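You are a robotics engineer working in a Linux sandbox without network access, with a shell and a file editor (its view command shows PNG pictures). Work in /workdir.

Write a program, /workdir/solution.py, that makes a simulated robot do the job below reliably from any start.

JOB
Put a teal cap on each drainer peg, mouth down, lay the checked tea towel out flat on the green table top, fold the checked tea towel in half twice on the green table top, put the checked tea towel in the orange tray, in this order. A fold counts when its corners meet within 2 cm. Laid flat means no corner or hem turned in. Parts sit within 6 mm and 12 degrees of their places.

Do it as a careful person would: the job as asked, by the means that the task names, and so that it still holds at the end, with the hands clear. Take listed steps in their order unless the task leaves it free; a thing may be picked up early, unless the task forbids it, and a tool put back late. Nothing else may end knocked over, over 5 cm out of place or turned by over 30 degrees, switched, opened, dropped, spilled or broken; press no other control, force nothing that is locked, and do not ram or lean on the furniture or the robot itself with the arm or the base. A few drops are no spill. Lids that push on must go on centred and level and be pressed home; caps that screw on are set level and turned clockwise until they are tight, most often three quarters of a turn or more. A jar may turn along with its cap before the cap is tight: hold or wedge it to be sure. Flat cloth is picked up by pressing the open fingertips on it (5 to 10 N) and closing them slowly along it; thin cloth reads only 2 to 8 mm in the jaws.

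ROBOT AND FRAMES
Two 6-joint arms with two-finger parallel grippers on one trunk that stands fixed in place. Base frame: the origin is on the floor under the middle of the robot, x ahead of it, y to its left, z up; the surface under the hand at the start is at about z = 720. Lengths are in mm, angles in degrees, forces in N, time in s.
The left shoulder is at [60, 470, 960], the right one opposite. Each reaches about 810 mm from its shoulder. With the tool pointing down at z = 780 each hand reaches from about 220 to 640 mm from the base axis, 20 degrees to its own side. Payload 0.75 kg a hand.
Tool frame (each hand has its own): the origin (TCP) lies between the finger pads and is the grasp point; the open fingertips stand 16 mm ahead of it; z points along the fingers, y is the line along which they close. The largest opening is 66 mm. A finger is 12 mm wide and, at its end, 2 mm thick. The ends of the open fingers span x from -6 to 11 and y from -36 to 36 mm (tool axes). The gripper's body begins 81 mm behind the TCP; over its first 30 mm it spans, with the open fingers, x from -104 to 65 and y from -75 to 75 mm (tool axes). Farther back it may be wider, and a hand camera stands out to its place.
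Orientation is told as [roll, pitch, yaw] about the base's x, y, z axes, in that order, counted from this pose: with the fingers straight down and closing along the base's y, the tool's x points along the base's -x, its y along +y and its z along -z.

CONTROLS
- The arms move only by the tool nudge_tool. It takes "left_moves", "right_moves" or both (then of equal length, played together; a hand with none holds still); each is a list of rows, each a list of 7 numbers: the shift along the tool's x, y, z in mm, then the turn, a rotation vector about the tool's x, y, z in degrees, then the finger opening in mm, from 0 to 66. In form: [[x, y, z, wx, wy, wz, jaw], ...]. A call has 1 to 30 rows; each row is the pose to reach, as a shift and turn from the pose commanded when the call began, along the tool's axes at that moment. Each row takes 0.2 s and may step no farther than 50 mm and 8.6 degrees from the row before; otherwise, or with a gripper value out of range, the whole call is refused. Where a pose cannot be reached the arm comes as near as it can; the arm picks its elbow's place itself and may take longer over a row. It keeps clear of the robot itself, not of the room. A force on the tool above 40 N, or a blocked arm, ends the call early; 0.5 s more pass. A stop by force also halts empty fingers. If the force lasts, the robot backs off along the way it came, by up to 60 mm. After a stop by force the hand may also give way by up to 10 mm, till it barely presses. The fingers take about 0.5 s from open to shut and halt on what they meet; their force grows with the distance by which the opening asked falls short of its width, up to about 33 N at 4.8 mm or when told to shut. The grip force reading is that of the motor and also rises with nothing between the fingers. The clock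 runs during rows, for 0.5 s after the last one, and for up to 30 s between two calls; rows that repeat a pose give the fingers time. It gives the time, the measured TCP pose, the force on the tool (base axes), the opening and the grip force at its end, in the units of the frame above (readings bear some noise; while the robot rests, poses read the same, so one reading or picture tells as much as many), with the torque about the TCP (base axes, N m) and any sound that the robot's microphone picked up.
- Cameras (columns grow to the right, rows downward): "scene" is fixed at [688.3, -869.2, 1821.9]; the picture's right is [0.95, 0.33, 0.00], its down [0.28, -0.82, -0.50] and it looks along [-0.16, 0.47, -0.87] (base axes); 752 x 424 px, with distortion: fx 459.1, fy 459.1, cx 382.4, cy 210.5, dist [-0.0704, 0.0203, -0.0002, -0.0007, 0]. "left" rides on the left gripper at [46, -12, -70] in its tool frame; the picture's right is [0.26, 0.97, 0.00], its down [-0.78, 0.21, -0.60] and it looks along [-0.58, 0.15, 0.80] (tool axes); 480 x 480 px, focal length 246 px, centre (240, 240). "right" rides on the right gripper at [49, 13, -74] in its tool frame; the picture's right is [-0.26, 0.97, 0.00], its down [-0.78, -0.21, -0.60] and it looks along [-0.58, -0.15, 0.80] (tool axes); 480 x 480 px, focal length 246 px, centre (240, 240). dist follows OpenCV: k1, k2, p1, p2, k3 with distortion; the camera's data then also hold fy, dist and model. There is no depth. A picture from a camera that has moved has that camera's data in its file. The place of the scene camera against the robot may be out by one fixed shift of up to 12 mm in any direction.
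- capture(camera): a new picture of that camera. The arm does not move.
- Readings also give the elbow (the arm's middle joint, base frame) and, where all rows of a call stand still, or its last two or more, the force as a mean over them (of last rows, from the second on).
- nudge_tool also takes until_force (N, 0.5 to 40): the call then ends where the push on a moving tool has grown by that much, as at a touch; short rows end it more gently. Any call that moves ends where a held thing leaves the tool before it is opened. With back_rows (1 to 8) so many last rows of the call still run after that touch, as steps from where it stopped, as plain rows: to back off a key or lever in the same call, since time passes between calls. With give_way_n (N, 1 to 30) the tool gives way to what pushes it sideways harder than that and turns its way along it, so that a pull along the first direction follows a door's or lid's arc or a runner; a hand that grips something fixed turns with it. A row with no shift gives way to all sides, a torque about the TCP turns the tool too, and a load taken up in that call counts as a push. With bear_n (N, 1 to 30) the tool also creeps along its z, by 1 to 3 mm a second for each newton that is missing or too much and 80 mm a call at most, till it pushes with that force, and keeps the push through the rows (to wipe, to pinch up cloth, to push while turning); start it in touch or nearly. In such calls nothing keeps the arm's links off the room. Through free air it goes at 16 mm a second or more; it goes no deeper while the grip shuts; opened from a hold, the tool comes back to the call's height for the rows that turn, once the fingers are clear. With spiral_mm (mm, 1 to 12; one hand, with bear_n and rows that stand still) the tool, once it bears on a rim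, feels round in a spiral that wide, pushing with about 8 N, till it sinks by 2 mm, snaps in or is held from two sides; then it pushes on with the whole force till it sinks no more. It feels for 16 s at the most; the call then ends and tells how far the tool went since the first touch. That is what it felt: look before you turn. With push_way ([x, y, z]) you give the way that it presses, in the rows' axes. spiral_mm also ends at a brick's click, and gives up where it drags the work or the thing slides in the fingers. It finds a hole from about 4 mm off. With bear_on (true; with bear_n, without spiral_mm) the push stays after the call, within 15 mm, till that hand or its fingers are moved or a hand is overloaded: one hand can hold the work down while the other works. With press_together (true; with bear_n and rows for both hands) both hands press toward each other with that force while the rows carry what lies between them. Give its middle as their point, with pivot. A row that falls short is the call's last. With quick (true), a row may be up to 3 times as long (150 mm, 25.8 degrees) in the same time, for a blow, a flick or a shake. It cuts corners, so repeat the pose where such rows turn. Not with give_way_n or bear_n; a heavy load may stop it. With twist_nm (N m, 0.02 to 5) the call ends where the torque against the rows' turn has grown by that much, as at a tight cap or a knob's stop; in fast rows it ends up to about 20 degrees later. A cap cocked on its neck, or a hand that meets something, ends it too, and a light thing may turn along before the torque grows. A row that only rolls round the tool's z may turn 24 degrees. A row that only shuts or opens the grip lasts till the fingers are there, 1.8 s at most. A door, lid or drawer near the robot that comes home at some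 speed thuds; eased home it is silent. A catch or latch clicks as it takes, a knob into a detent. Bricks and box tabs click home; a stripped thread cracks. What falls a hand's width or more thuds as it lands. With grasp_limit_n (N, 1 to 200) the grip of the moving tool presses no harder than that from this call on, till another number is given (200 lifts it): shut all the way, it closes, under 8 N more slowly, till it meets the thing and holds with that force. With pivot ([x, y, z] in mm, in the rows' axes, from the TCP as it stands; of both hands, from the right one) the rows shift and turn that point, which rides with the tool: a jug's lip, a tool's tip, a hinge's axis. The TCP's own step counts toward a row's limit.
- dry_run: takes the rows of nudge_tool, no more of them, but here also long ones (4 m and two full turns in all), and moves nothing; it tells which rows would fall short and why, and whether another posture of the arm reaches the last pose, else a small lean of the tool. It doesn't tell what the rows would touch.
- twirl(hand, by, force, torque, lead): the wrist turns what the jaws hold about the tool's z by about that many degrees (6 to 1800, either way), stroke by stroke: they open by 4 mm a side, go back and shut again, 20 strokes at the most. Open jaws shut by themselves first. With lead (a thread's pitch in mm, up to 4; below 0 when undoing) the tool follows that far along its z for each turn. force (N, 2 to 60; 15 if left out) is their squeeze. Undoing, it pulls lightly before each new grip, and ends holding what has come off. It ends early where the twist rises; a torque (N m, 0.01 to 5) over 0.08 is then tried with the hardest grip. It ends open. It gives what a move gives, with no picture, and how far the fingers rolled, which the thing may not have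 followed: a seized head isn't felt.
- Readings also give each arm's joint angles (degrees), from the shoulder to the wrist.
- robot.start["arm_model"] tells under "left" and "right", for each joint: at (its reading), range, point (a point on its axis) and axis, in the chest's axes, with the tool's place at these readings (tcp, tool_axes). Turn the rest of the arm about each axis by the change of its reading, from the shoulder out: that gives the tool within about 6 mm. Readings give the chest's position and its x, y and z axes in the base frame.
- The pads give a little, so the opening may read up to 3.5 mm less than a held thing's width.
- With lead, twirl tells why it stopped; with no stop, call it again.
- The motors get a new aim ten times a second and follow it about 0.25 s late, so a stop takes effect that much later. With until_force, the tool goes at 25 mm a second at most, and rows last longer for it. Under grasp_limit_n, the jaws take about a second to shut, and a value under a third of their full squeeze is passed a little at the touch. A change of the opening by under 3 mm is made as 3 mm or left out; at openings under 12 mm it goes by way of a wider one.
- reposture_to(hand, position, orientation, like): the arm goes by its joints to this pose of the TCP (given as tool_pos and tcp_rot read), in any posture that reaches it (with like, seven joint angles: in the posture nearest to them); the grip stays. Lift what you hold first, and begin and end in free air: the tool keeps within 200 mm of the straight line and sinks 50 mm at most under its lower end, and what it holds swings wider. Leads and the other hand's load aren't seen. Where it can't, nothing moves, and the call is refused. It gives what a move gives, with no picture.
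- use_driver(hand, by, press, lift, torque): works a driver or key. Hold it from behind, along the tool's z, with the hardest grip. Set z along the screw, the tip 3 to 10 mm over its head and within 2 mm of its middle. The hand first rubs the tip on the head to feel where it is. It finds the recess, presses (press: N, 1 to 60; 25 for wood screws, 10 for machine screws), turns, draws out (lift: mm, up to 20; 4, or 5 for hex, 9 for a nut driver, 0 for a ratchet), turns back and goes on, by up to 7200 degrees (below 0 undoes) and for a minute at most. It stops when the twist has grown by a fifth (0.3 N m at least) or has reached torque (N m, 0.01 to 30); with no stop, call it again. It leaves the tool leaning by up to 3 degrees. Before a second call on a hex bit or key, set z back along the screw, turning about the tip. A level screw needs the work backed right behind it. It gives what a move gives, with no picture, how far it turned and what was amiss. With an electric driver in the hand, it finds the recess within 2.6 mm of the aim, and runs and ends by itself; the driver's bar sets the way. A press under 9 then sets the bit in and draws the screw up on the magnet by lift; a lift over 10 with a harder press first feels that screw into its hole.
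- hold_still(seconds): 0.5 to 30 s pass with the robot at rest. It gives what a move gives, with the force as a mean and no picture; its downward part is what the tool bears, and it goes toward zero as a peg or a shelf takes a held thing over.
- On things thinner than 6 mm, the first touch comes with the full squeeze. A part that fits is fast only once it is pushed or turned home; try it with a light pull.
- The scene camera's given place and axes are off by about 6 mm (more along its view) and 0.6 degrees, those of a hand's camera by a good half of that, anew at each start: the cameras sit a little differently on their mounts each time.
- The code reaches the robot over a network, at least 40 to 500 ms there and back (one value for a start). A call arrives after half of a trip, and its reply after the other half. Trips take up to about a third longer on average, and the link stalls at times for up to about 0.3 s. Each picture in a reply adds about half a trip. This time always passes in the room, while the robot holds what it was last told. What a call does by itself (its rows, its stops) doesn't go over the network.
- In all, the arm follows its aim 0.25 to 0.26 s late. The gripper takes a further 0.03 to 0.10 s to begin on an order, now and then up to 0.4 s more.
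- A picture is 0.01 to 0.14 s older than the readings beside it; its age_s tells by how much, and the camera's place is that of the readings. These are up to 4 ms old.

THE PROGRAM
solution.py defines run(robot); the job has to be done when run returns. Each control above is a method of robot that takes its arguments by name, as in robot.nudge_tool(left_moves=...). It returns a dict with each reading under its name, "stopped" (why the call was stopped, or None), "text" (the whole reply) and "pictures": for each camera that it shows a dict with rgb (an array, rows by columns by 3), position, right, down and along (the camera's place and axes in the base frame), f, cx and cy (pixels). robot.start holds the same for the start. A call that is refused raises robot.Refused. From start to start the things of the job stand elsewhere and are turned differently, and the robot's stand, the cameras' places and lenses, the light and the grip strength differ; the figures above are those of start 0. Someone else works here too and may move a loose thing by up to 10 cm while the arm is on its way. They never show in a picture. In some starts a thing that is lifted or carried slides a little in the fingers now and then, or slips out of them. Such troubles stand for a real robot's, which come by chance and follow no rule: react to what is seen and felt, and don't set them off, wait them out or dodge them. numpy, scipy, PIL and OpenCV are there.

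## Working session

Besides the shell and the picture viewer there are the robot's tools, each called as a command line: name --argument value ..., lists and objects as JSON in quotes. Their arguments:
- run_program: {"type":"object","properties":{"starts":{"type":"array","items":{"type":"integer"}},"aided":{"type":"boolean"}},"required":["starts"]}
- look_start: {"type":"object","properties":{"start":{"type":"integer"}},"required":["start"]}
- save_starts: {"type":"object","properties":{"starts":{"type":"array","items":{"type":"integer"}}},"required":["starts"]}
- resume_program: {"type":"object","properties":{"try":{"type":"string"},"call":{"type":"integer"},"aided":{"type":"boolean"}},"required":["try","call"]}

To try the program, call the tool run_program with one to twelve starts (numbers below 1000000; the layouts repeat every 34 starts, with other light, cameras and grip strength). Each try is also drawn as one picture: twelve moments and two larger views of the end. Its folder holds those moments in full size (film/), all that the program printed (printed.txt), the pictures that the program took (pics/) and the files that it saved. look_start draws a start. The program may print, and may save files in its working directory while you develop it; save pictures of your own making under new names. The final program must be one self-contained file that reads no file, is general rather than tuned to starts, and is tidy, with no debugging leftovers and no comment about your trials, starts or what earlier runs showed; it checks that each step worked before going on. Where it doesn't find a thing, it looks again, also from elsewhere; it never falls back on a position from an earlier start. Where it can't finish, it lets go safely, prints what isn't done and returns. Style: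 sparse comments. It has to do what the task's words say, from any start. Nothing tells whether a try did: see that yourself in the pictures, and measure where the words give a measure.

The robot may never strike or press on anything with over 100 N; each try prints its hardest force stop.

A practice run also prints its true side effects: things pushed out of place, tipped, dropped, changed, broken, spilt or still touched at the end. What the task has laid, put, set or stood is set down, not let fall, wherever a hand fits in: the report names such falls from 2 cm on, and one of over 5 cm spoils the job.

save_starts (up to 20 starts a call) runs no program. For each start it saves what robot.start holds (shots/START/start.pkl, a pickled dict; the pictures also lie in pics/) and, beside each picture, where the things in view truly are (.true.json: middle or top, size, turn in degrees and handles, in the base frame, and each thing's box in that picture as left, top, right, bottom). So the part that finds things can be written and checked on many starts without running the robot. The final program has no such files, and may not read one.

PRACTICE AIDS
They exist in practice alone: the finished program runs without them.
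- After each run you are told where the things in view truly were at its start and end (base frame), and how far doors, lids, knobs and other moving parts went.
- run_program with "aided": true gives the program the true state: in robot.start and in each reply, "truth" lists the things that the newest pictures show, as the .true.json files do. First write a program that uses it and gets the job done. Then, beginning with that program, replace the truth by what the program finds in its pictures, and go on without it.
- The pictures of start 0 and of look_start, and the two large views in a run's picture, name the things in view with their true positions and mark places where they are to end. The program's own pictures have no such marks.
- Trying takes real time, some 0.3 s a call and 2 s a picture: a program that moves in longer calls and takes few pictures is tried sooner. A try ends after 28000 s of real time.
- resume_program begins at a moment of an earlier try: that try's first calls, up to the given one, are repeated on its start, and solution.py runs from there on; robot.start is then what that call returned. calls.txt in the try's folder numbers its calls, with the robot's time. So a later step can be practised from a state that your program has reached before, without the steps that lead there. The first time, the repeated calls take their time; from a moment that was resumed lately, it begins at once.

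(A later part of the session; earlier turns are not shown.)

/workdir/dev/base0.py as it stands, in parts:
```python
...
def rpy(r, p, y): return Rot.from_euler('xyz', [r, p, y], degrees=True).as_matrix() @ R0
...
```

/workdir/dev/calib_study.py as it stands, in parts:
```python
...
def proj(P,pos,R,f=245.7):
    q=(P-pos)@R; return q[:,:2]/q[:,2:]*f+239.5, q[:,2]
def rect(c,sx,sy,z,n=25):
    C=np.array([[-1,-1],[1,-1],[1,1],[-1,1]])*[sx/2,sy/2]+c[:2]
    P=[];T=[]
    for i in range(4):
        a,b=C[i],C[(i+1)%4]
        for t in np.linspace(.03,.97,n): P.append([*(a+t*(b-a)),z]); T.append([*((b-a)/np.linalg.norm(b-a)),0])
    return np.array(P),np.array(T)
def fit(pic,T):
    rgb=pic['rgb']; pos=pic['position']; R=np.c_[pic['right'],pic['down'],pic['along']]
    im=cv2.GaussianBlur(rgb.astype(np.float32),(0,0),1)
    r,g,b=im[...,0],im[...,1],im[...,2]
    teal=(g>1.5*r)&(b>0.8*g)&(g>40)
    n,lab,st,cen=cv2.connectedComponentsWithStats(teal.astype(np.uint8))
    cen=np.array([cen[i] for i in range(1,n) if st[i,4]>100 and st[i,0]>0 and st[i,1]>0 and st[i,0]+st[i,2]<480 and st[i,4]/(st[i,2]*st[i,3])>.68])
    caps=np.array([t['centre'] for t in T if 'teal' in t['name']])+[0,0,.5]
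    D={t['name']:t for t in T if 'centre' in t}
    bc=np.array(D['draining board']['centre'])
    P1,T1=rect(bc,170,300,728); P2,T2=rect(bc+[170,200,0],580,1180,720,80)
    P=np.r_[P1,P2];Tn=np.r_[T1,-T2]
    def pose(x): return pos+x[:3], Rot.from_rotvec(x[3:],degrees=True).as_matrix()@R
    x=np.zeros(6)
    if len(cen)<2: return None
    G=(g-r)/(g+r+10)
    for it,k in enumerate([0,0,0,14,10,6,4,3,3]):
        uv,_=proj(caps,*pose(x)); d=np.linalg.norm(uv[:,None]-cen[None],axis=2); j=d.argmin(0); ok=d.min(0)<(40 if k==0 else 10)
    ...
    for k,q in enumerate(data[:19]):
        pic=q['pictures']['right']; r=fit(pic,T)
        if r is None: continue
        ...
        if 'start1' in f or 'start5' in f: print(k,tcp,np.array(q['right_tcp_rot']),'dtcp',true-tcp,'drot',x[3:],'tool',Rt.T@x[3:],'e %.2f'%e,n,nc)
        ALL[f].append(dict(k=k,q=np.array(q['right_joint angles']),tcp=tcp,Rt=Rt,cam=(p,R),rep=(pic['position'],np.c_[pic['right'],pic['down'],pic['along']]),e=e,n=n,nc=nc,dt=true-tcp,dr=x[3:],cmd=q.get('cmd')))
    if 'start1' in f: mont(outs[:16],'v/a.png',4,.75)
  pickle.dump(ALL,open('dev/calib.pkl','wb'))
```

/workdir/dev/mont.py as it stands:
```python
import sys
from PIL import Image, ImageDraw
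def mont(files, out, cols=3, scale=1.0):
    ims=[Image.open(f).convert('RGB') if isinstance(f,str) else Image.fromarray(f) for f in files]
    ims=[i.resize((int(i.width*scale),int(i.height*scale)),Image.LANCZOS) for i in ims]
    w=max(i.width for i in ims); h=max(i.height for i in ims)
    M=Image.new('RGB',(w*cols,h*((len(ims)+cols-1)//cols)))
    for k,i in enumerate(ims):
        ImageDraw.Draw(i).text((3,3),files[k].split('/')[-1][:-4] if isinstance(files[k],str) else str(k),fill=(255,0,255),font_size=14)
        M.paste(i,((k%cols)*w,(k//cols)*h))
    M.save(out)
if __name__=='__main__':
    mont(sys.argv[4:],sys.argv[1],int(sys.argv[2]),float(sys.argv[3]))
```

View /workdir/v/a.png

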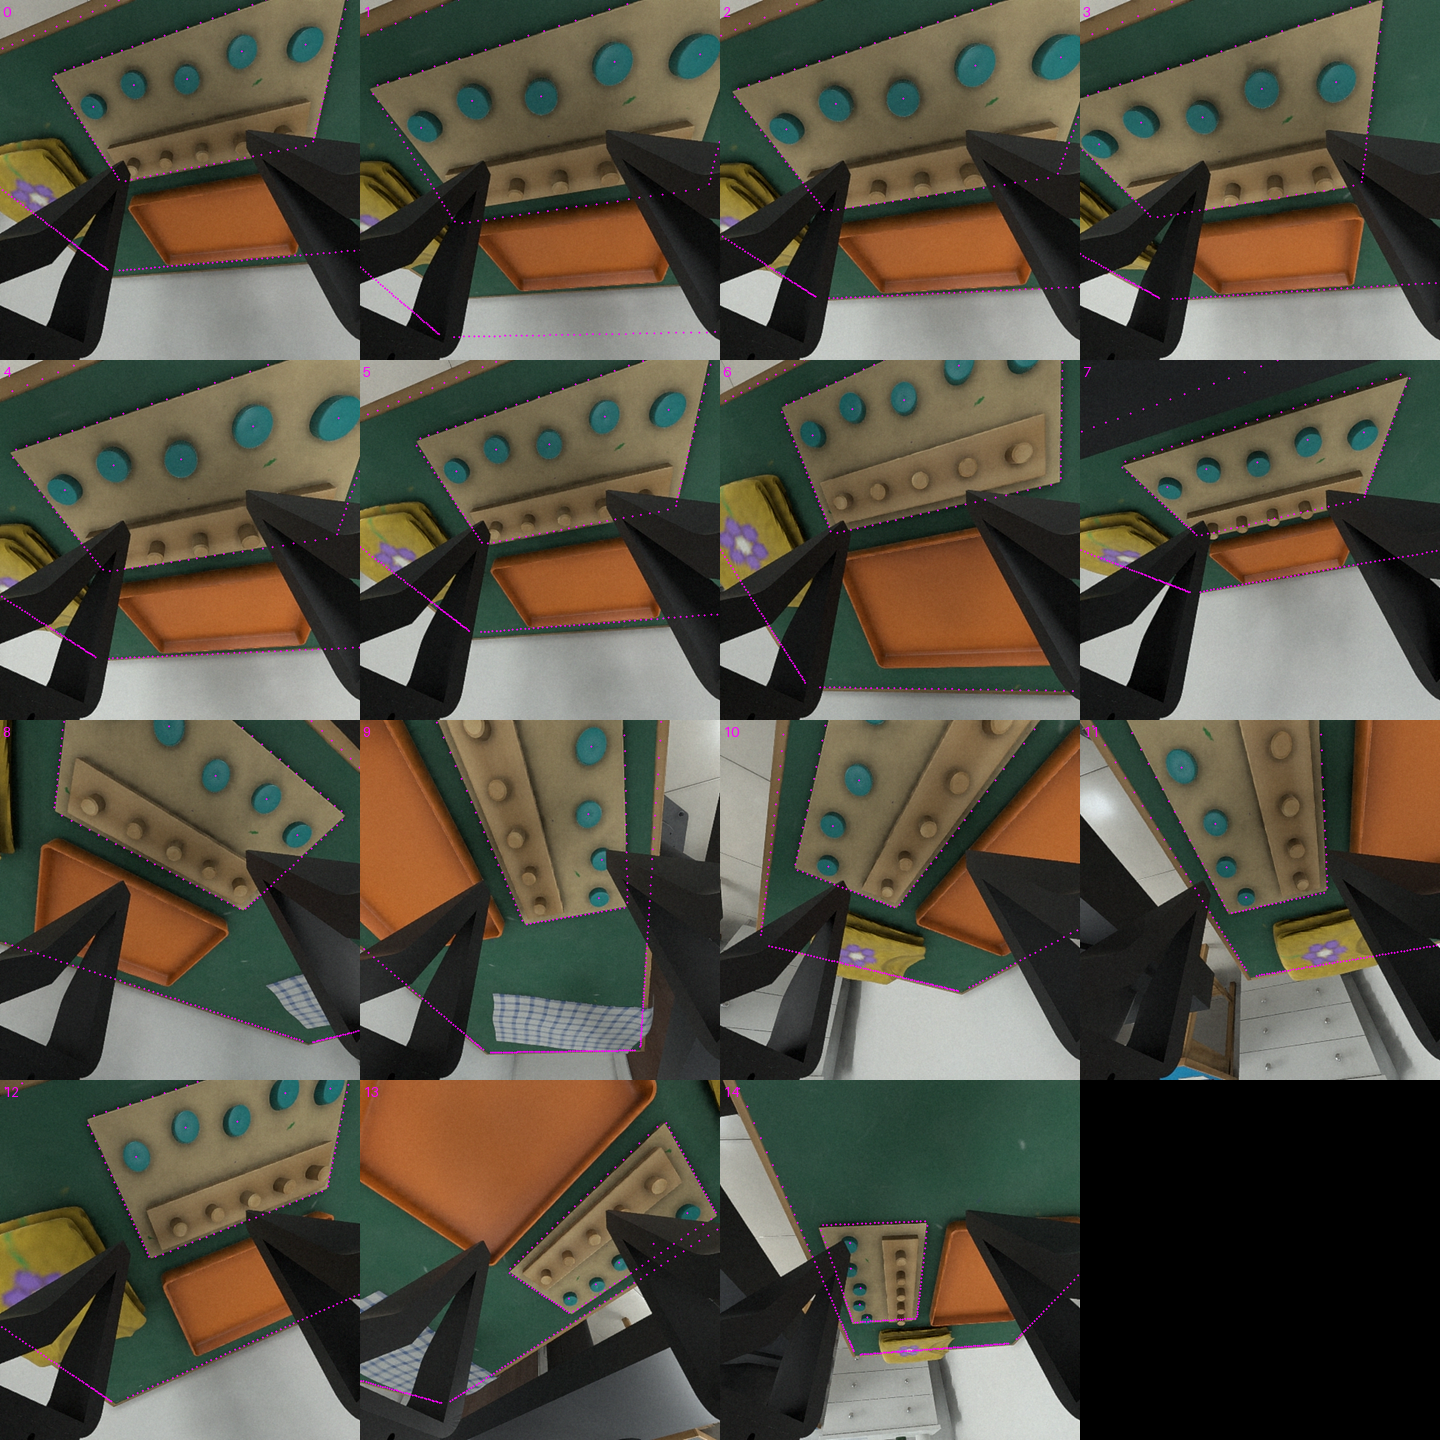

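```bash
cd /workdir; cat > dev/calib2.py <<'EOF'
import sys; sys.path.insert(0,'dev')
from calib_study import *
import warnings; warnings.simplefilter('ignore')
ALL=pickle.load(open('dev/calib.pkl','rb'))
def fk(m,q):
    R=np.eye(3);t=np.zeros(3);ax=[];pt=[]
    for i in (0,1,3,4,5,6):
        a=np.array(m['axis'][i]);a=a/np.linalg.norm(a);p=np.array(m['point'][i])+[0,0,960]
        ax.append(R@a);pt.append(R@p+t)
        Q=Rot.from_rotvec(a*(q[i]-m['at'][i]),degrees=True).as_matrix()
        t=t+R@(p-Q@p);R=R@Q
    return R@(np.array(m['tcp'])+[0,0,960])+t,R@np.array(m['tool_axes']).T,np.array(ax),np.array(pt)
def edges(pic,p,R,P,Tn,k=4):
    im=cv2.GaussianBlur(pic['rgb'].astype(np.float32),(0,0),1); r,g=im[...,0],im[...,1];G=(g-r)/(g+r+10)
    uv,z=proj(P,p,R); u2,_=proj(P+Tn,p,R); t=u2-uv; t/=np.linalg.norm(t,axis=1)[:,None]; N=np.c_[-t[:,1],t[:,0]]
    s=np.arange(-k,k+.1,.25); S=uv[:,None]+s[None,:,None]*N[:,None]
    v=map_coordinates(G,[S[...,1],S[...,0]],order=1,cval=np.nan); d=map_coordinates(im.max(2),[S[...,1],S[...,0]],order=1)
    gr=np.abs(v[:,4:]-v[:,:-4]); good=(z>20)&np.isfinite(gr).all(1)&(np.nanmax(v,1)>.12)&(np.nanmin(v,1)<0)&(d[np.arange(len(v)),np.nan_to_num(v).argmin(1)]>50)
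    gr=np.nan_to_num(gr); i=gr.argmax(1); good&=gr.max(1)>.04
    return good,(uv+s[i+2][:,None]*N),N
for f,L in ALL.items():
    data=pickle.load(open(f,'rb')); m=data[0]['arm_model']['right'];T=data[0]['truth']
    D={t['name']:t for t in T if 'centre' in t}; bc=np.array(D['draining board']['centre'])
    caps=np.array([t['centre'] for t in T if 'teal' in t['name']])+[0,0,.5]
    print(f,'fk err',np.abs([fk(m,l['q'])[0]-l['tcp'] for l in L]).max(0))
    data=data[:19]
    fks=[fk(m,q['right_joint angles']) for q in data]
    def pose(x,k):
        q=data[k];pic=q['pictures']['right'];tcp,Rt,ax,pt=fks[k]
        p=pic['position'];R=np.c_[pic['right'],pic['down'],pic['along']]
        dq=x[:6].copy()
        for j in (1,2,4): dq[j]+=x[21+(1,2,4).index(j)]*np.cross(tcp-pt[j],[0,0,-1])@ax[j]/300
        w=np.radians(dq)@ax+Rt@np.radians(x[9:12])+np.radians(x[15:18])
        d=sum(np.radians(dq[j])*np.cross(ax[j],p-pt[j]) for j in range(6))+Rt@x[6:9]+x[12:15]+np.cross(np.radians(x[15:18]),p-pt[1])
        return p+d,Rot.from_rotvec(w).as_matrix()@R
    def model(x):
        P1,T1=rect(bc,170,300,728); P2,T2=rect(bc+[170,200,0],580+x[18],1180+x[19],720,80); return np.r_[P1,P2],np.r_[T1,T2]
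    for name,sig in (('joint only',[3]*6+[3]*3+[.5]*3+[.01]*6+[20,20,.01]+[.001]*3),('joint+base',[3]*6+[3]*3+[.5]*3+[20]*3+[3]*3+[20,20,.01]+[.001]*3),('all',[3]*6+[10]*3+[3]*3+[20]*3+[3]*3+[20,20,3]+[2]*3)):
      sig=np.array(sig)
      def r0(x): return np.concatenate([np.r_[(pose(x,l['k'])[0]-l['cam'][0])/3,Rot.from_matrix(pose(x,l['k'])[1]@l['cam'][1].T).as_rotvec(degrees=True)] for l in L]+[x/sig])
      x=least_squares(r0,np.zeros(24),loss='cauchy').x
      for kk in (12,6,4):
        P,Tn=model(x); obs=[edges(q['pictures']['right'],*pose(x,k),P,Tn,kk) for k,q in enumerate(data)]
        def res(x,sep=False):
            P,_=model(x)
            o=[((proj(P[g],*pose(x,k),245.7+x[20])[0]-tg[g])*N[g]).sum(1) for k,(g,tg,N) in enumerate(obs)]
            return o if sep else np.concatenate(o+[x/sig])
        x=least_squares(res,x,loss='cauchy').x
      print(name,'dq',x[:6],'cam',x[6:12],'base',x[12:18],'tab,f',x[18:21],'flex',x[21:],'\n   rms',np.array([np.percentile(np.abs(o),80) for o in res(x,True)]))
EOF
time python3 dev/calib2.py
```

```text
runs/004_start1/data.pkl fk err [0.4 0.3 0.4]
joint only dq [ 2.1 -0.2  0.3 -4.1 -1.3  4.9] cam [ 3.3 -0.9  5.4  0.3 -0.6 -0. ] base [-0.   0.   0.  -0.3 -0.2  0. ] tab,f [ -7.  -10.5  -0. ] flex [ 0. -0. -0.] 
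   rms [2.  0.8 1.1 1.  1.  1.5 1.2 0.8 0.9 1.8 0.5 0.5 1.5 1.7 0.7 1.5 0.8 1.  2.2]
joint+base dq [ 0.6  0.3 -0.  -4.2 -1.1  4.1] cam [ 1.9 -1.5  5.5  0.3 -0.4  0. ] base [-5.2  3.7 -1.6 -0.1 -0.7  0.6] tab,f [ -6.8 -11.   -0. ] flex [ 0. -0. -0.] 
   rms [1.  0.8 1.1 0.9 1.2 1.  1.2 1.  0.5 0.5 0.7 0.5 0.7 0.9 1.  0.5 0.9 0.5 1.4]
all dq [ 0.7 -0.5  0.7 -4.2 -1.   3.2] cam [-0.4 -1.2  5.4  0.3 -0.2  1.1] base [-3.6  3.8 -3.9 -0.1 -0.6  0.7] tab,f [ -6.8 -10.1  -2.5] flex [ 0.4 -0.6  0.7] 
   rms [0.8 0.6 0.5 0.7 0.7 1.1 0.7 0.8 0.6 2.6 0.5 0.6 0.7 0.9 0.7 0.6 0.9 0.7 1.5]
runs/004_start2/data.pkl fk err [0.4 0.4 0.4]
joint only dq [-0.   0.1 -0.2  0.1  0.9  1.7] cam [-3.5 -1.8  4.4 -0.2 -0.3  0.1] base [ 0.   0.  -0.   0.1 -0.3 -0. ] tab,f [ -7.6 -11.3  -0. ] flex [0. 0. 0.] 
   rms [1.2 0.5 2.7 1.  1.5 0.8 1.7 0.9 0.6 2.  0.8 1.  1.  1.2 0.8 0.8 1.  1.  1.8]
joint+base dq [-0.   0.  -0.2  0.1  0.9  1.7] cam [-3.4 -1.9  3.7 -0.2 -0.3  0.1] base [ 0.1  0.5 -1.1  0.1 -0.3 -0. ] tab,f [ -7.6 -11.7  -0. ] flex [ 0.  0. -0.] 
   rms [1.  0.7 2.5 1.  1.7 0.7 2.  1.  0.5 2.2 0.8 0.9 0.8 1.2 0.8 0.8 1.  1.  1.8]
all dq [-0.  -0.3  0.   0.1  0.8 -0.1] cam [-4.2 -0.7  3.  -0.2 -0.2  1.9] base [ 1.6  0.7 -2.   0.1 -0.2 -0. ] tab,f [ -7.5 -11.3  -1.1] flex [ 0.2 -0.   0. ] 
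   rms [1.1 0.7 1.2 0.9 1.2 0.8 1.1 0.9 0.6 2.7 0.8 0.6 0.8 1.  0.8 0.6 1.4 1.1 1.7]
runs/004_start5/data.pkl fk err [0.4 0.4 0.6]
joint only dq [-0.  -0.7  0.   0.5 -0.2  1.1] cam [ 1.4  0.1  0.1 -0.3 -0.5 -0. ] base [-0.   0.   0.  -0.1  0.4 -0. ] tab,f [-7.  -8.8 -0. ] flex [ 0.  0. -0.] 
   rms [1.  0.5 1.  0.7 1.1 0.8 1.1 0.7 1.  0.7 0.7 0.5 0.9 0.9 1.  0.9 1.2 0.5 1.3]
joint+base dq [-0.1 -0.2 -0.4  0.5 -0.1  0.9] cam [ 0.5  0.2  0.7 -0.3 -0.5  0. ] base [-3.2  0.4 -0.4 -0.   0.1 -0.1] tab,f [-7.  -9.5 -0. ] flex [ 0.  0. -0.] 
   rms [1.2 0.5 1.7 1.  1.5 1.  1.3 0.7 0.5 0.7 0.8 0.6 1.  0.8 0.7 0.8 1.  0.5 1. ]
all dq [-0.1 -0.2 -0.4  0.5 -0.3  0.6] cam [ 0.5  0.4  1.  -0.3 -0.5  0.4] base [-2.5  0.2  0.7 -0.1  0.1 -0.1] tab,f [-6.9 -9.3 -0.5] flex [ 0.1  0.3 -0.3] 
   rms [1.2 0.7 1.3 1.  1.3 0.8 1.1 0.8 0.4 0.8 0.8 0.6 0.8 0.7 0.6 0.9 0.8 0.7 1.1]
runs/004_start7/data.pkl fk err [0.5 0.5 0.4]
joint only dq [ 0.6 -0.7  0.1 -0.8 -0.4  2.5] cam [ 1.4 -0.3  2.2  0.2 -0.3 -0. ] base [-0.   0.  -0.  -0.1  0.4  0. ] tab,f [ -7.4 -10.   -0. ] flex [ 0.  0. -0.] 
   rms [1.5 0.5 3.5 0.8 1.2 1.2 1.  0.7 1.  2.7 0.7 0.5 1.2 1.2 1.5 1.  1.5 0.5 2. ]
joint+base dq [ 0.1 -0.2 -0.3 -0.8 -0.3  2.1] cam [ 0.2 -0.5  2.6  0.2 -0.2  0.1] base [-4.2  0.8 -1.1 -0.   0.   0.1] tab,f [ -7.2 -11.2  -0. ] flex [ 0.  0. -0.] 
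   rms [1.3 0.5 3.5 1.  1.7 1.  1.4 0.8 0.5 2.7 0.8 0.7 1.  1.  1.  0.8 1.2 0.5 1.8]
all dq [ 0.2 -0.4 -0.  -0.8 -0.5  1. ] cam [-1.1  0.1  3.1  0.2 -0.1  1.3] base [-3.   0.8 -0.8 -0.   0.1  0.2] tab,f [ -7.2 -10.6  -1.8] flex [ 0.1 -0.   0.1] 
   rms [1.1 0.6 1.3 0.8 1.1 0.8 1.1 0.8 0.5 3.3 0.6 0.6 0.8 0.9 0.7 0.6 1.1 0.7 1.8]
real	2m32.282s
user	2m50.547s
sys	0m1.252s
```

```bash
cd /workdir
cat > dev/fric.py <<'EOF'
import pickle,glob,numpy as np
from scipy.spatial.transform import Rotation as Rot
np.set_printoptions(precision=2, suppress=True, linewidth=200)
import sys; sys.path.insert(0,'dev'); from base0 import rpy
J=[0,1,3,4,5,6]
def fk(m,q):
    R=np.eye(3);t=np.zeros(3);ax=[];pt=[]
    for k,i in enumerate(J):
        a=np.array(m['axis'][i]);a=a/np.linalg.norm(a);p=np.array(m['point'][i])+[0,0,960]
        ax.append(R@a);pt.append(R@p+t)
        Q=Rot.from_rotvec(a*(q[k]-m['at'][i]),degrees=True).as_matrix()
        t=t+R@(p-Q@p);R=R@Q
    return R@(np.array(m['tcp'])+[0,0,960])+t,R@np.array(m['tool_axes']).T,np.array(ax),np.array(pt)
def ik(m,q,p,R):
    q=q.copy()
    for _ in range(8):
        t,Q,ax,pt=fk(m,q); Jm=np.r_[np.cross(ax,t-pt).T,ax.T]
        q+=np.degrees(np.linalg.solve(Jm,np.r_[p-t,Rot.from_matrix(R@Q.T).as_rotvec()]))
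    return q
for f in sorted(glob.glob('runs/004_*/data.pkl')):
    d=pickle.load(open(f,'rb')); m=d[0]['arm_model']['right']; E=[];S=[]
    for a,b in zip(d[:17],d[1:18]):
        q0=np.array(a['right_joint angles'])[J];q=np.array(b['right_joint angles'])[J]
        qc=ik(m,q,*b['cmd']);qp=ik(m,q,b['cmd'][0]*.9+.1*np.array(a['right_tool_pos']),(Rot.from_rotvec(.1*Rot.from_matrix(rpy(*a['right_tcp_rot'])@b['cmd'][1].T).as_rotvec())).as_matrix()@b['cmd'][1])
        E.append(qc-q);S.append(qc-qp)
        if 'start1' in f: print(qc-q,qc-qp)
    E=np.array(E);S=np.array(S)
    print(f)
    for j in range(6):
        p=E[S[:,j]>.2,j];n=E[S[:,j]<-.2,j]; print('  ',j,'+ %.2f sd %.2f   - %.2f sd %.2f'%(p.mean(),p.std(),n.mean(),n.std()))
EOF
python3 dev/fric.py 2>&1 | grep -v -i "warn\|ret = \|arrmean\|return _"
```

```text
[ 0.04 -0.7   0.46  0.43 -0.01 -0.12] [ 1.92 -0.1   1.91 -0.04 -1.9   1.96]
[-0.16 -0.01  0.41  0.54  0.05 -0.23] [ 0.01  0.99  0.42  0.05 -1.43 -0.02]
[-0.49  0.22 -0.28  0.63 -0.09 -0.76] [-0.45  0.81 -1.16  0.05  0.4  -0.45]
[ 0.04 -0.41  0.51  0.54 -0.15 -0.43] [ 0.55 -0.8   1.06  0.06 -0.27  0.52]
[ 0.17  0.26 -0.67  0.75  0.46 -0.41] [ 0.95  0.5  -0.72  0.06  0.21  0.9 ]
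[-0.46 -0.71  0.61  0.64  0.05 -1.13] [-1.14 -0.42  0.52  0.07 -0.09 -1.2 ]
[-0.36 -0.5  -0.24  0.53  0.09 -0.82] [-0.05 -0.85 -0.53  0.05  1.37 -0.09]
[-0.16  0.19 -0.34  0.18  0.15 -0.33] [-0.72  2.76 -3.87  0.34  3.04 -0.66]
[ 0.47 -0.62  0.1   1.07  0.4  -0.77] [ 9.11 -3.52  3.89 -7.34  0.65 14.25]
[-0.08  0.36 -0.44  0.18  0.03 -0.22] [-1.1   2.85 -3.8   0.27  3.03 -5.74]
[-0.06  0.25 -0.33  0.45 -0.2  -0.79] [-0.01  0.04 -0.05  0.02 -0.   -4.53]
[-0.1   0.15  0.37  0.46  0.   -0.18] [ 0.03  0.01 -0.01 -0.   -0.06 13.48]
[-0.1   0.04  0.29  0.26 -0.14  0.12] [-0.02  0.01  0.05  0.07 -0.02  4.45]
[ 0.09 -0.13 -0.1   0.39 -0.31 -0.84] [ 2.21  1.77 -2.28 -1.58  1.42 -6.51]
[-0.2   0.62 -0.51 -0.29  0.09  0.02] [-7.67  1.75 -0.96  3.51  3.01 -9.46]
[ 0.13  0.08 -0.12 -0.03 -0.29 -0.51] [  1.77   1.61  -3.11  -1.74  -0.68 -12.42]
[ 0.13  0.    0.05 -0.04 -0.24  0.49] [ 0.01  0.02 -0.02 -0.01 -0.02  5.96]
runs/004_start1/data.pkl
   0 + 0.16 sd 0.15   - -0.28 sd 0.17
   1 + 0.20 sd 0.22   - -0.56 sd 0.11
   2 + 0.42 sd 0.18   - -0.34 sd 0.18
   3 + 0.03 sd 0.22   - 0.48 sd 0.45
   4 + 0.10 sd 0.23   - -0.10 sd 0.13
   5 + -0.19 sd 0.38   - -0.57 sd 0.35
runs/004_start2/data.pkl
   0 + 0.42 sd 0.19   - -0.32 sd 0.20
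   1 + 0.31 sd 0.24   - -0.68 sd 0.18
   2 + 0.56 sd 0.15   - -0.36 sd 0.13
   3 + -0.21 sd 0.28   - 0.14 sd 0.37
   4 + -0.08 sd 0.13   - -0.19 sd 0.20
   5 + 0.45 sd 0.50   - -0.18 sd 0.31
runs/004_start5/data.pkl
   0 + 0.23 sd 0.05   - -0.28 sd 0.10
   1 + 0.16 sd 0.11   - -0.38 sd 0.19
   2 + 0.54 sd 0.24   - -0.38 sd 0.18
   3 + 0.14 sd 0.22   - 0.40 sd 0.27
   4 + -0.07 sd 0.18   - -0.25 sd 0.30
   5 + 0.10 sd 0.31   - -0.47 sd 0.22
runs/004_start7/data.pkl
   0 + 0.42 sd 0.29   - -0.26 sd 0.12
   1 + 0.29 sd 0.11   - -0.36 sd 0.18
   2 + 0.63 sd 0.19   - -0.48 sd 0.32
   3 + -0.05 sd 0.25   - 0.27 sd 0.21
   4 + 0.02 sd 0.29   - -0.40 sd 0.19
   5 + 0.09 sd 0.30   - -0.37 sd 0.25
```

```bash
cd /workdir; cat > dev/fric2.py <<'EOF'
exec(open('dev/fric.py').read().split('for f in')[0])
from scipy.optimize import least_squares
for f in sorted(glob.glob('runs/004_*/data.pkl')):
    d=pickle.load(open(f,'rb')); m=d[0]['arm_model']['right']; D=d[1:18]
    Q=[np.array(b['right_joint angles'])[J] for b in D]
    Q=[ik(m,q,np.array(b['right_tool_pos']),rpy(*b['right_tcp_rot'])) for q,b in zip(Q,D)]
    tau=[]
    for q,b in zip(Q,D):
        t,R,ax,pt=fk(m,q); tau.append(-(np.cross(ax,t-pt)@np.array(b['right_mean force'])/1000+ax@np.array(b['right_moment'])))
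    tau=np.array(tau); p0=np.array(d[0]['right_tool_pos'])
    def E(x):
        W=Rot.from_rotvec(x[3:6],degrees=True).as_matrix()
        return np.array([ik(m,q,p0+x[:3]+W@(b['cmd'][0]-p0),W@b['cmd'][1])-q for q,b in zip(Q,D)])
    def res(x): return (E(x)-tau*x[6:12]).ravel()
    o=least_squares(res,np.zeros(12),max_nfev=6)
    print(f,o.x,'res',o.fun.reshape(-1,6).std(0),'E',E(o.x).std(0),'tau',tau.std(0), 'Emax',E(o.x).max(0),E(o.x).min(0))
    if 'start1' in f: print(np.c_[E(o.x),tau])
EOF
python3 dev/fric2.py
```

```text
runs/004_start1/data.pkl [ 1.01  0.29  1.39 -0.15 -0.43 -0.08  0.57  0.06  0.19  0.11  0.03  3.11] res [0.21 0.33 0.18 0.17 0.18 0.21] E [0.23 0.33 0.38 0.17 0.18 0.34] tau [0.18 0.5  1.87 0.15 0.98 0.08] Emax [0.52 0.42 0.37 0.21 0.32 0.69] [-0.45 -0.67 -0.86 -0.33 -0.38 -0.51]
[[ 0.18 -0.67  0.34 -0.03 -0.25  0.38  0.23  0.08  2.17  0.22  1.25  0.09]
 [-0.12  0.04  0.17  0.06 -0.04  0.22  0.03  0.78  1.02  0.03  0.19  0.03]
 [-0.45  0.22 -0.51  0.15 -0.12 -0.28 -0.23 -0.35 -2.22 -0.12 -1.12 -0.06]
 [ 0.02 -0.46  0.28  0.1  -0.24  0.02  0.14 -0.08  1.9   0.17  1.12  0.09]
 [ 0.13  0.28 -0.86  0.18  0.32  0.08  0.07 -0.44 -2.29  0.04 -1.11  0.04]
 [-0.41 -0.64  0.37  0.1  -0.15 -0.51 -0.11 -0.02  2.2  -0.09  1.22 -0.05]
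 [-0.28 -0.51 -0.38  0.12 -0.11 -0.36 -0.14 -1.07 -0.99 -0.14  0.09 -0.09]
 [-0.09  0.02 -0.51 -0.03  0.04 -0.1  -0.17 -0.54 -2.42  0.07 -1.27 -0.11]
 [ 0.52 -0.22  0.02  0.21  0.18  0.11 -0.12  0.29  1.64  0.31  0.7   0.05]
 [ 0.04  0.39 -0.6  -0.22 -0.18  0.14 -0.21 -0.39 -2.17 -0.19 -1.11 -0.08]
 [ 0.1   0.26 -0.47  0.01 -0.38 -0.33  0.01 -0.45 -1.56 -0.09 -0.72 -0.1 ]
 [ 0.06  0.15  0.21  0.13 -0.11  0.17  0.14  0.82  1.13  0.09  0.19  0.06]
 [ 0.03  0.01  0.2  -0.12 -0.31  0.48 -0.05  0.61  1.75  0.08  0.73  0.08]
 [ 0.13  0.01 -0.33  0.05 -0.23 -0.5   0.43 -0.34 -2.55 -0.26 -1.46 -0.11]
 [-0.11  0.42 -0.63 -0.33 -0.1   0.26 -0.15  0.28 -0.37 -0.   -0.35 -0.06]
 [ 0.15  0.01 -0.4  -0.28 -0.26 -0.27  0.2  -0.61 -2.98 -0.05 -1.8  -0.09]
 [ 0.13 -0.16 -0.18 -0.26 -0.35  0.69 -0.02 -0.05 -1.29  0.16 -0.91  0.16]]
runs/004_start2/data.pkl [ 1.15  0.28  1.36  0.29 -0.35 -0.08  0.78  0.15  0.22  0.04  0.04  3.22] res [0.24 0.42 0.15 0.14 0.2  0.33] E [0.32 0.43 0.44 0.14 0.19 0.44] tau [0.28 0.62 1.97 0.17 1.01 0.09] Emax [0.59 0.58 0.56 0.38 0.08 0.96] [-0.67 -1.   -0.76 -0.15 -0.52 -0.64]
runs/004_start5/data.pkl [ 0.6   0.08  1.32 -0.23 -0.29 -0.01  0.59  0.09  0.2  -0.17  0.05  2.72] res [0.14 0.27 0.27 0.14 0.24 0.19] E [0.2  0.28 0.46 0.14 0.24 0.38] tau [0.24 0.62 1.94 0.2  1.02 0.12] Emax [0.28 0.23 0.74 0.24 0.18 0.67] [-0.37 -0.71 -0.85 -0.27 -0.65 -0.53]
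runs/004_start7/data.pkl [ 0.92 -0.15  1.73 -0.01 -0.36 -0.09  0.72 -0.06  0.27 -0.13 -0.03  4.03] res [0.29 0.28 0.32 0.14 0.27 0.19] E [0.34 0.28 0.58 0.14 0.28 0.34] tau [0.26 0.6  1.92 0.16 0.98 0.07] Emax [0.72 0.4  0.64 0.26 0.38 0.56] [-0.45 -0.59 -1.22 -0.29 -0.65 -0.48]
```

```bash
cd /workdir; cat > dev/col.py <<'EOF'
import pickle,json,cv2,numpy as np
np.set_printoptions(precision=2, suppress=True, linewidth=200)
import sys; sys.path.insert(0,'dev'); from mont import mont
S={k:[] for k in ('green','teal','orange','blue','white')}
ims=[];H=np.zeros((300,300))
for n in range(34):
    s=pickle.load(open(f'shots/{n}/start.pkl','rb'))
    for c,p in s['pictures'].items():
        im=cv2.GaussianBlur(p['rgb'].astype(np.float32),(0,0),1.2)+4; L=np.log(im); a=L[...,1]-L[...,0]; b=L[...,1]-L[...,2]
        ok=im.max(2)>45
        h=np.histogram2d(b[ok],a[ok],300,[[-1,2],[-1.2,1.8]])[0]; H+=h
        m=(a>.35)&(b>.15)&ok
        if m.sum()>500: S['green'].append([np.median(a[m]),np.median(b[m]),np.median(im[...,1][m]),np.percentile(im[...,1][m],1),np.percentile(im[...,1][m],99.5)])
        m=(a>.8)&(b<.15)&(b>-.2)&ok
        if m.sum()>100: S['teal'].append([np.median(a[m]),np.median(b[m]),np.median(im[...,1][m])])
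        m=(a<-.6)&(b>.5)&ok
        if m.sum()>500: S['orange'].append([np.median(a[m]),np.median(b[m]),np.median(im[...,1][m])])
        m=(a>.25)&(b<-.25)&ok
        if m.sum()>100: S['blue'].append([np.median(a[m]),np.median(b[m]),np.median(im[...,1][m])])
    if n>=12: ims.append(s['pictures']['left']['rgb'])
for k,v in S.items():
    if v: print(k,len(v),np.min(v,0),np.median(v,0),np.max(v,0))
mont(ims[:20],'v/a.png',5,.6)
I=cv2.applyColorMap((np.log1p(H)/np.log1p(H.max())*255).astype(np.uint8),cv2.COLORMAP_TURBO); I=cv2.resize(I,None,fx=2,fy=2)
for t in (-1,-.5,0,.5,1,1.5):
    x=int((t+1.2)*200);y=int((t+1)*200);cv2.line(I,(x,0),(x,600),(255,255,255));cv2.line(I,(0,y),(600,y),(255,255,255));cv2.putText(I,str(t),(x,12),0,.4,(255,255,255));cv2.putText(I,str(t),(0,y),0,.4,(255,255,255))
cv2.imwrite('v/b.png',I)
EOF
python3 dev/col.py
```

```text
green 101 [ 0.35  0.15 60.05 45.38 71.32] [ 0.43  0.26 84.08 56.78 95.97] [  0.54   0.35 121.16  96.37 133.55]
teal 54 [ 0.84 -0.06 79.84] [  0.88   0.05 114.42] [  0.99   0.13 173.03]
orange 74 [-0.71  0.64 50.46] [-0.62  0.78 82.2 ] [ -0.61   0.98 133.88]
blue 34 [ 0.28 -0.45 60.95] [ 0.33 -0.36 73.15] [  0.37  -0.3  103.24]
```

View /workdir/v/a.png

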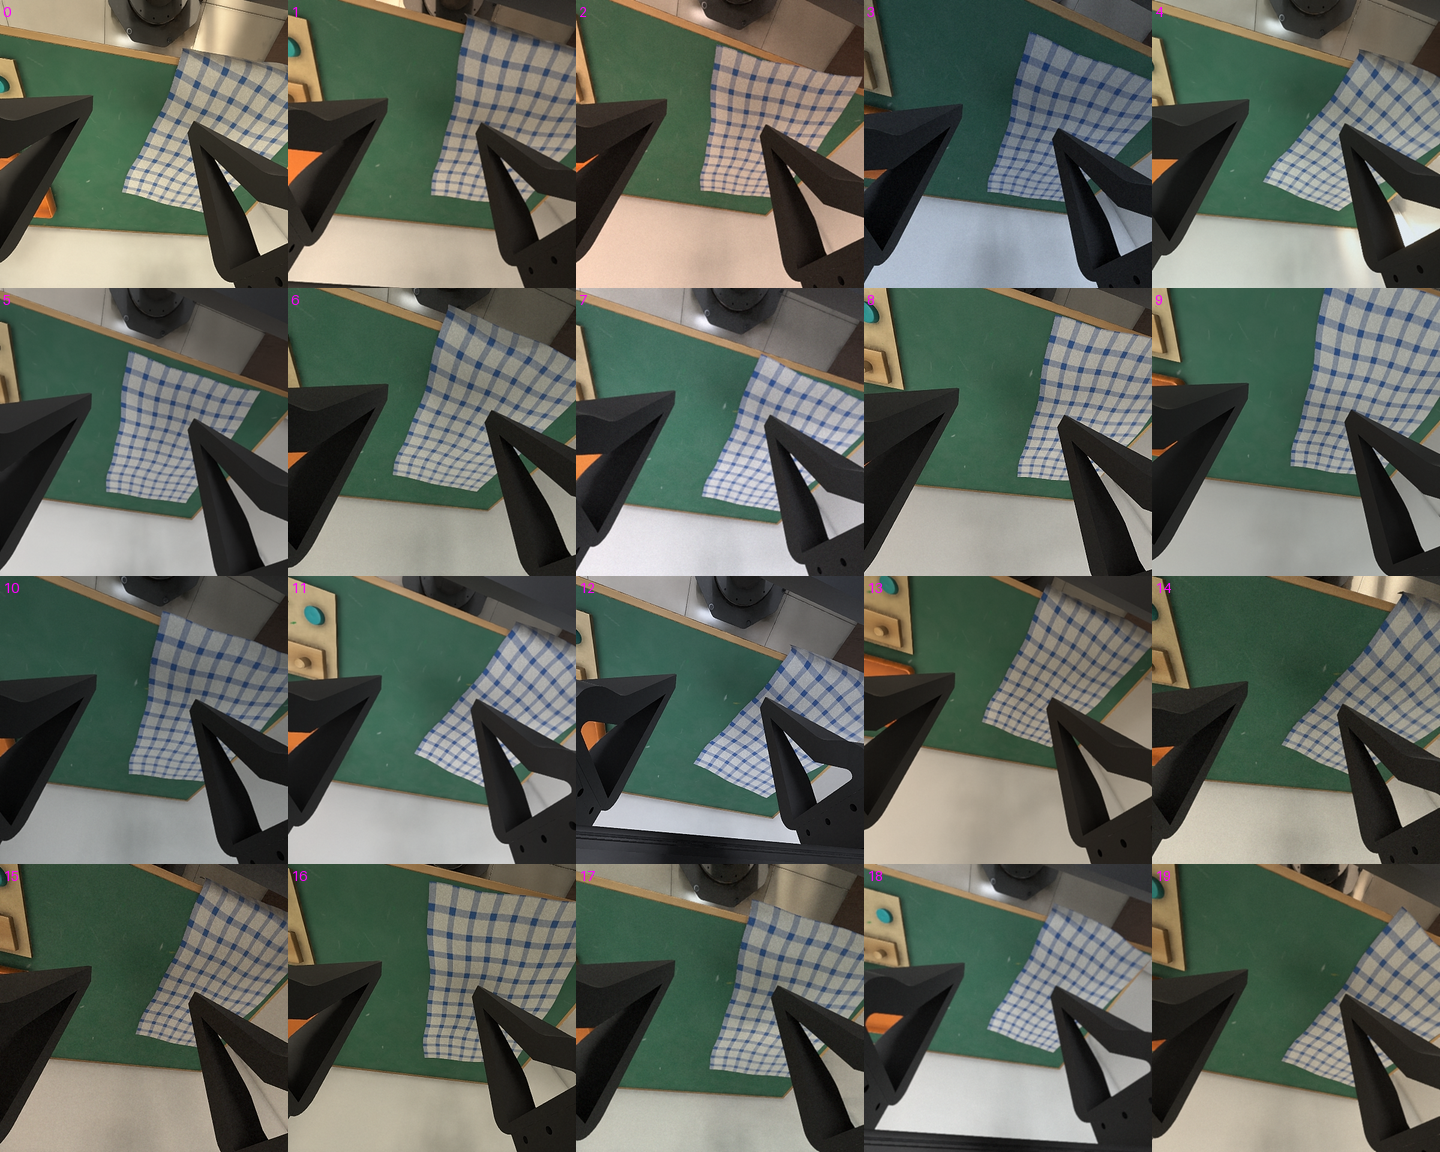

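View /workdir/v/b.png

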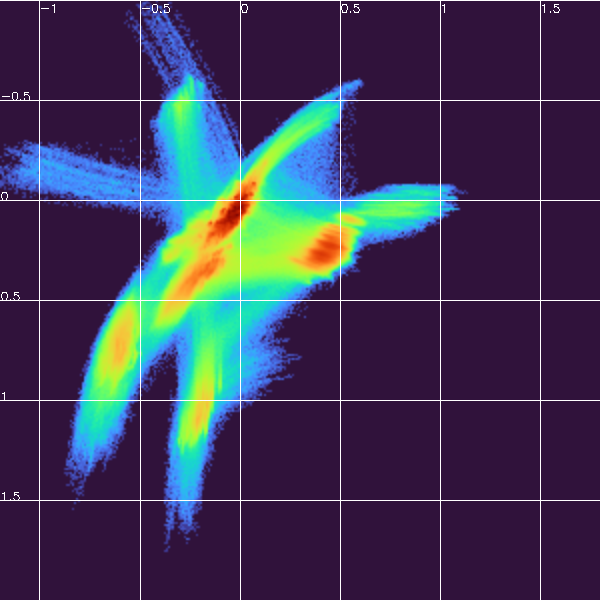

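```bash
cd /workdir; cat > dev/fing.py <<'EOF'
import pickle,json,cv2,numpy as np
np.set_printoptions(precision=1, suppress=True, linewidth=200)
import sys; sys.path.insert(0,'dev'); from mont import mont
ims=[];Z=[]
for n in range(34):
    s=pickle.load(open(f'shots/{n}/start.pkl','rb'))
    for h in ('left','right'):
        p=s['pictures'][h]; m=s['arm_model'][h]; Rt=np.array(m['tool_axes']).T
        pos=Rt.T@(p['position']-s[h+'_tool_pos']); R=Rt.T@np.c_[p['right'],p['down'],p['along']]
        if n<14 or n in (24,30): print(n,h,pos,R[:,2].round(2)*100,p['f'],end=' | ' if h=='left' else '\n')
        if n in (0,1,15,24) :
            for sg in (-1,1):
                P=np.array([[0,33*sg,16],[0,33*sg,0],[6,33*sg,16],[-6,33*sg,16]]); q=(P-pos)@R; uv=q[:,:2]/q[:,2:]*p['f']+239.5
                c=np.round(uv[0]).astype(int); im=cv2.resize(np.clip(p['rgb'][c[1]-20:c[1]+40,c[0]-30:c[0]+30]*1.8,0,255).astype(np.uint8),None,fx=5,fy=5,interpolation=cv2.INTER_CUBIC)
                for u,col in zip(uv,[(255,0,0),(255,255,0),(255,0,255),(0,255,255)]): cv2.circle(im,tuple(np.round((u-c+[30,20]+.5)*5).astype(int).tolist()),3,col,-1)
                ims.append(im)
mont(ims,'v/a.png',4,.9)
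EOF
python3 dev/fing.py
```

```text
0 left [ 46.2 -12.3 -69.8] [-58.  15.  80.] 245.7 | 0 right [ 49.5  12.8 -74.9] [-58. -15.  80.] 245.7
1 left [ 48.2 -12.9 -73.7] [-58.  15.  80.] 245.7 | 1 right [ 48.5  12.4 -74.8] [-58. -15.  80.] 245.7
2 left [ 48.  -13.2 -73.7] [-58.  15.  80.] 245.7 | 2 right [ 48.8  12.1 -74.9] [-58. -15.  80.] 245.7
3 left [ 48.6 -12.3 -73.8] [-58.  15.  80.] 245.7 | 3 right [ 48.3  13.1 -74.9] [-58. -15.  80.] 245.7
4 left [ 49.1 -13.  -73.8] [-58.  15.  80.] 245.7 | 4 right [ 49.5  13.3 -74.9] [-58. -15.  80.] 245.7
5 left [ 48.4 -13.2 -73.5] [-58.  15.  80.] 245.7 | 5 right [ 48.6  12.  -74.9] [-58. -15.  80.] 245.7
6 left [ 48.1 -13.1 -73.3] [-58.  15.  80.] 245.7 | 6 right [ 48.5  12.3 -74.8] [-58. -15.  80.] 245.7
7 left [ 48.3 -12.9 -74. ] [-58.  15.  80.] 245.7 | 7 right [ 48.7  11.9 -74.6] [-58. -15.  80.] 245.7
8 left [ 48.7 -12.7 -73.9] [-58.  15.  80.] 245.7 | 8 right [ 48.4  13.6 -74.9] [-58. -15.  80.] 245.7
9 left [ 49.3 -12.6 -73.7] [-58.  15.  80.] 245.7 | 9 right [ 49.   13.5 -74.8] [-58. -15.  80.] 245.7
10 left [ 48.2 -13.3 -73.9] [-58.  15.  80.] 245.7 | 10 right [ 48.1  12.3 -74.8] [-58. -15.  80.] 245.7
11 left [ 48.8 -13.2 -73.5] [-58.  15.  80.] 245.7 | 11 right [ 49.3  12.7 -75. ] [-58. -15.  80.] 245.7
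12 left [ 48.2 -12.5 -73.7] [-58.  15.  80.] 245.7 | 12 right [ 47.1  13.1 -75.1] [-58. -15.  80.] 245.7
13 left [ 48.  -12.8 -73.4] [-58.  15.  80.] 245.7 | 13 right [ 47.7  12.5 -75.1] [-58. -15.  80.] 245.7
24 left [ 47.9 -13.  -72.3] [-58.  15.  80.] 245.7 | 24 right [ 49.   12.1 -75.2] [-58. -15.  80.] 245.7
30 left [ 47.8 -12.9 -73.5] [-58.  15.  80.] 245.7 | 30 right [ 47.8  12.1 -75.1] [-58. -15.  80.] 245.7
```

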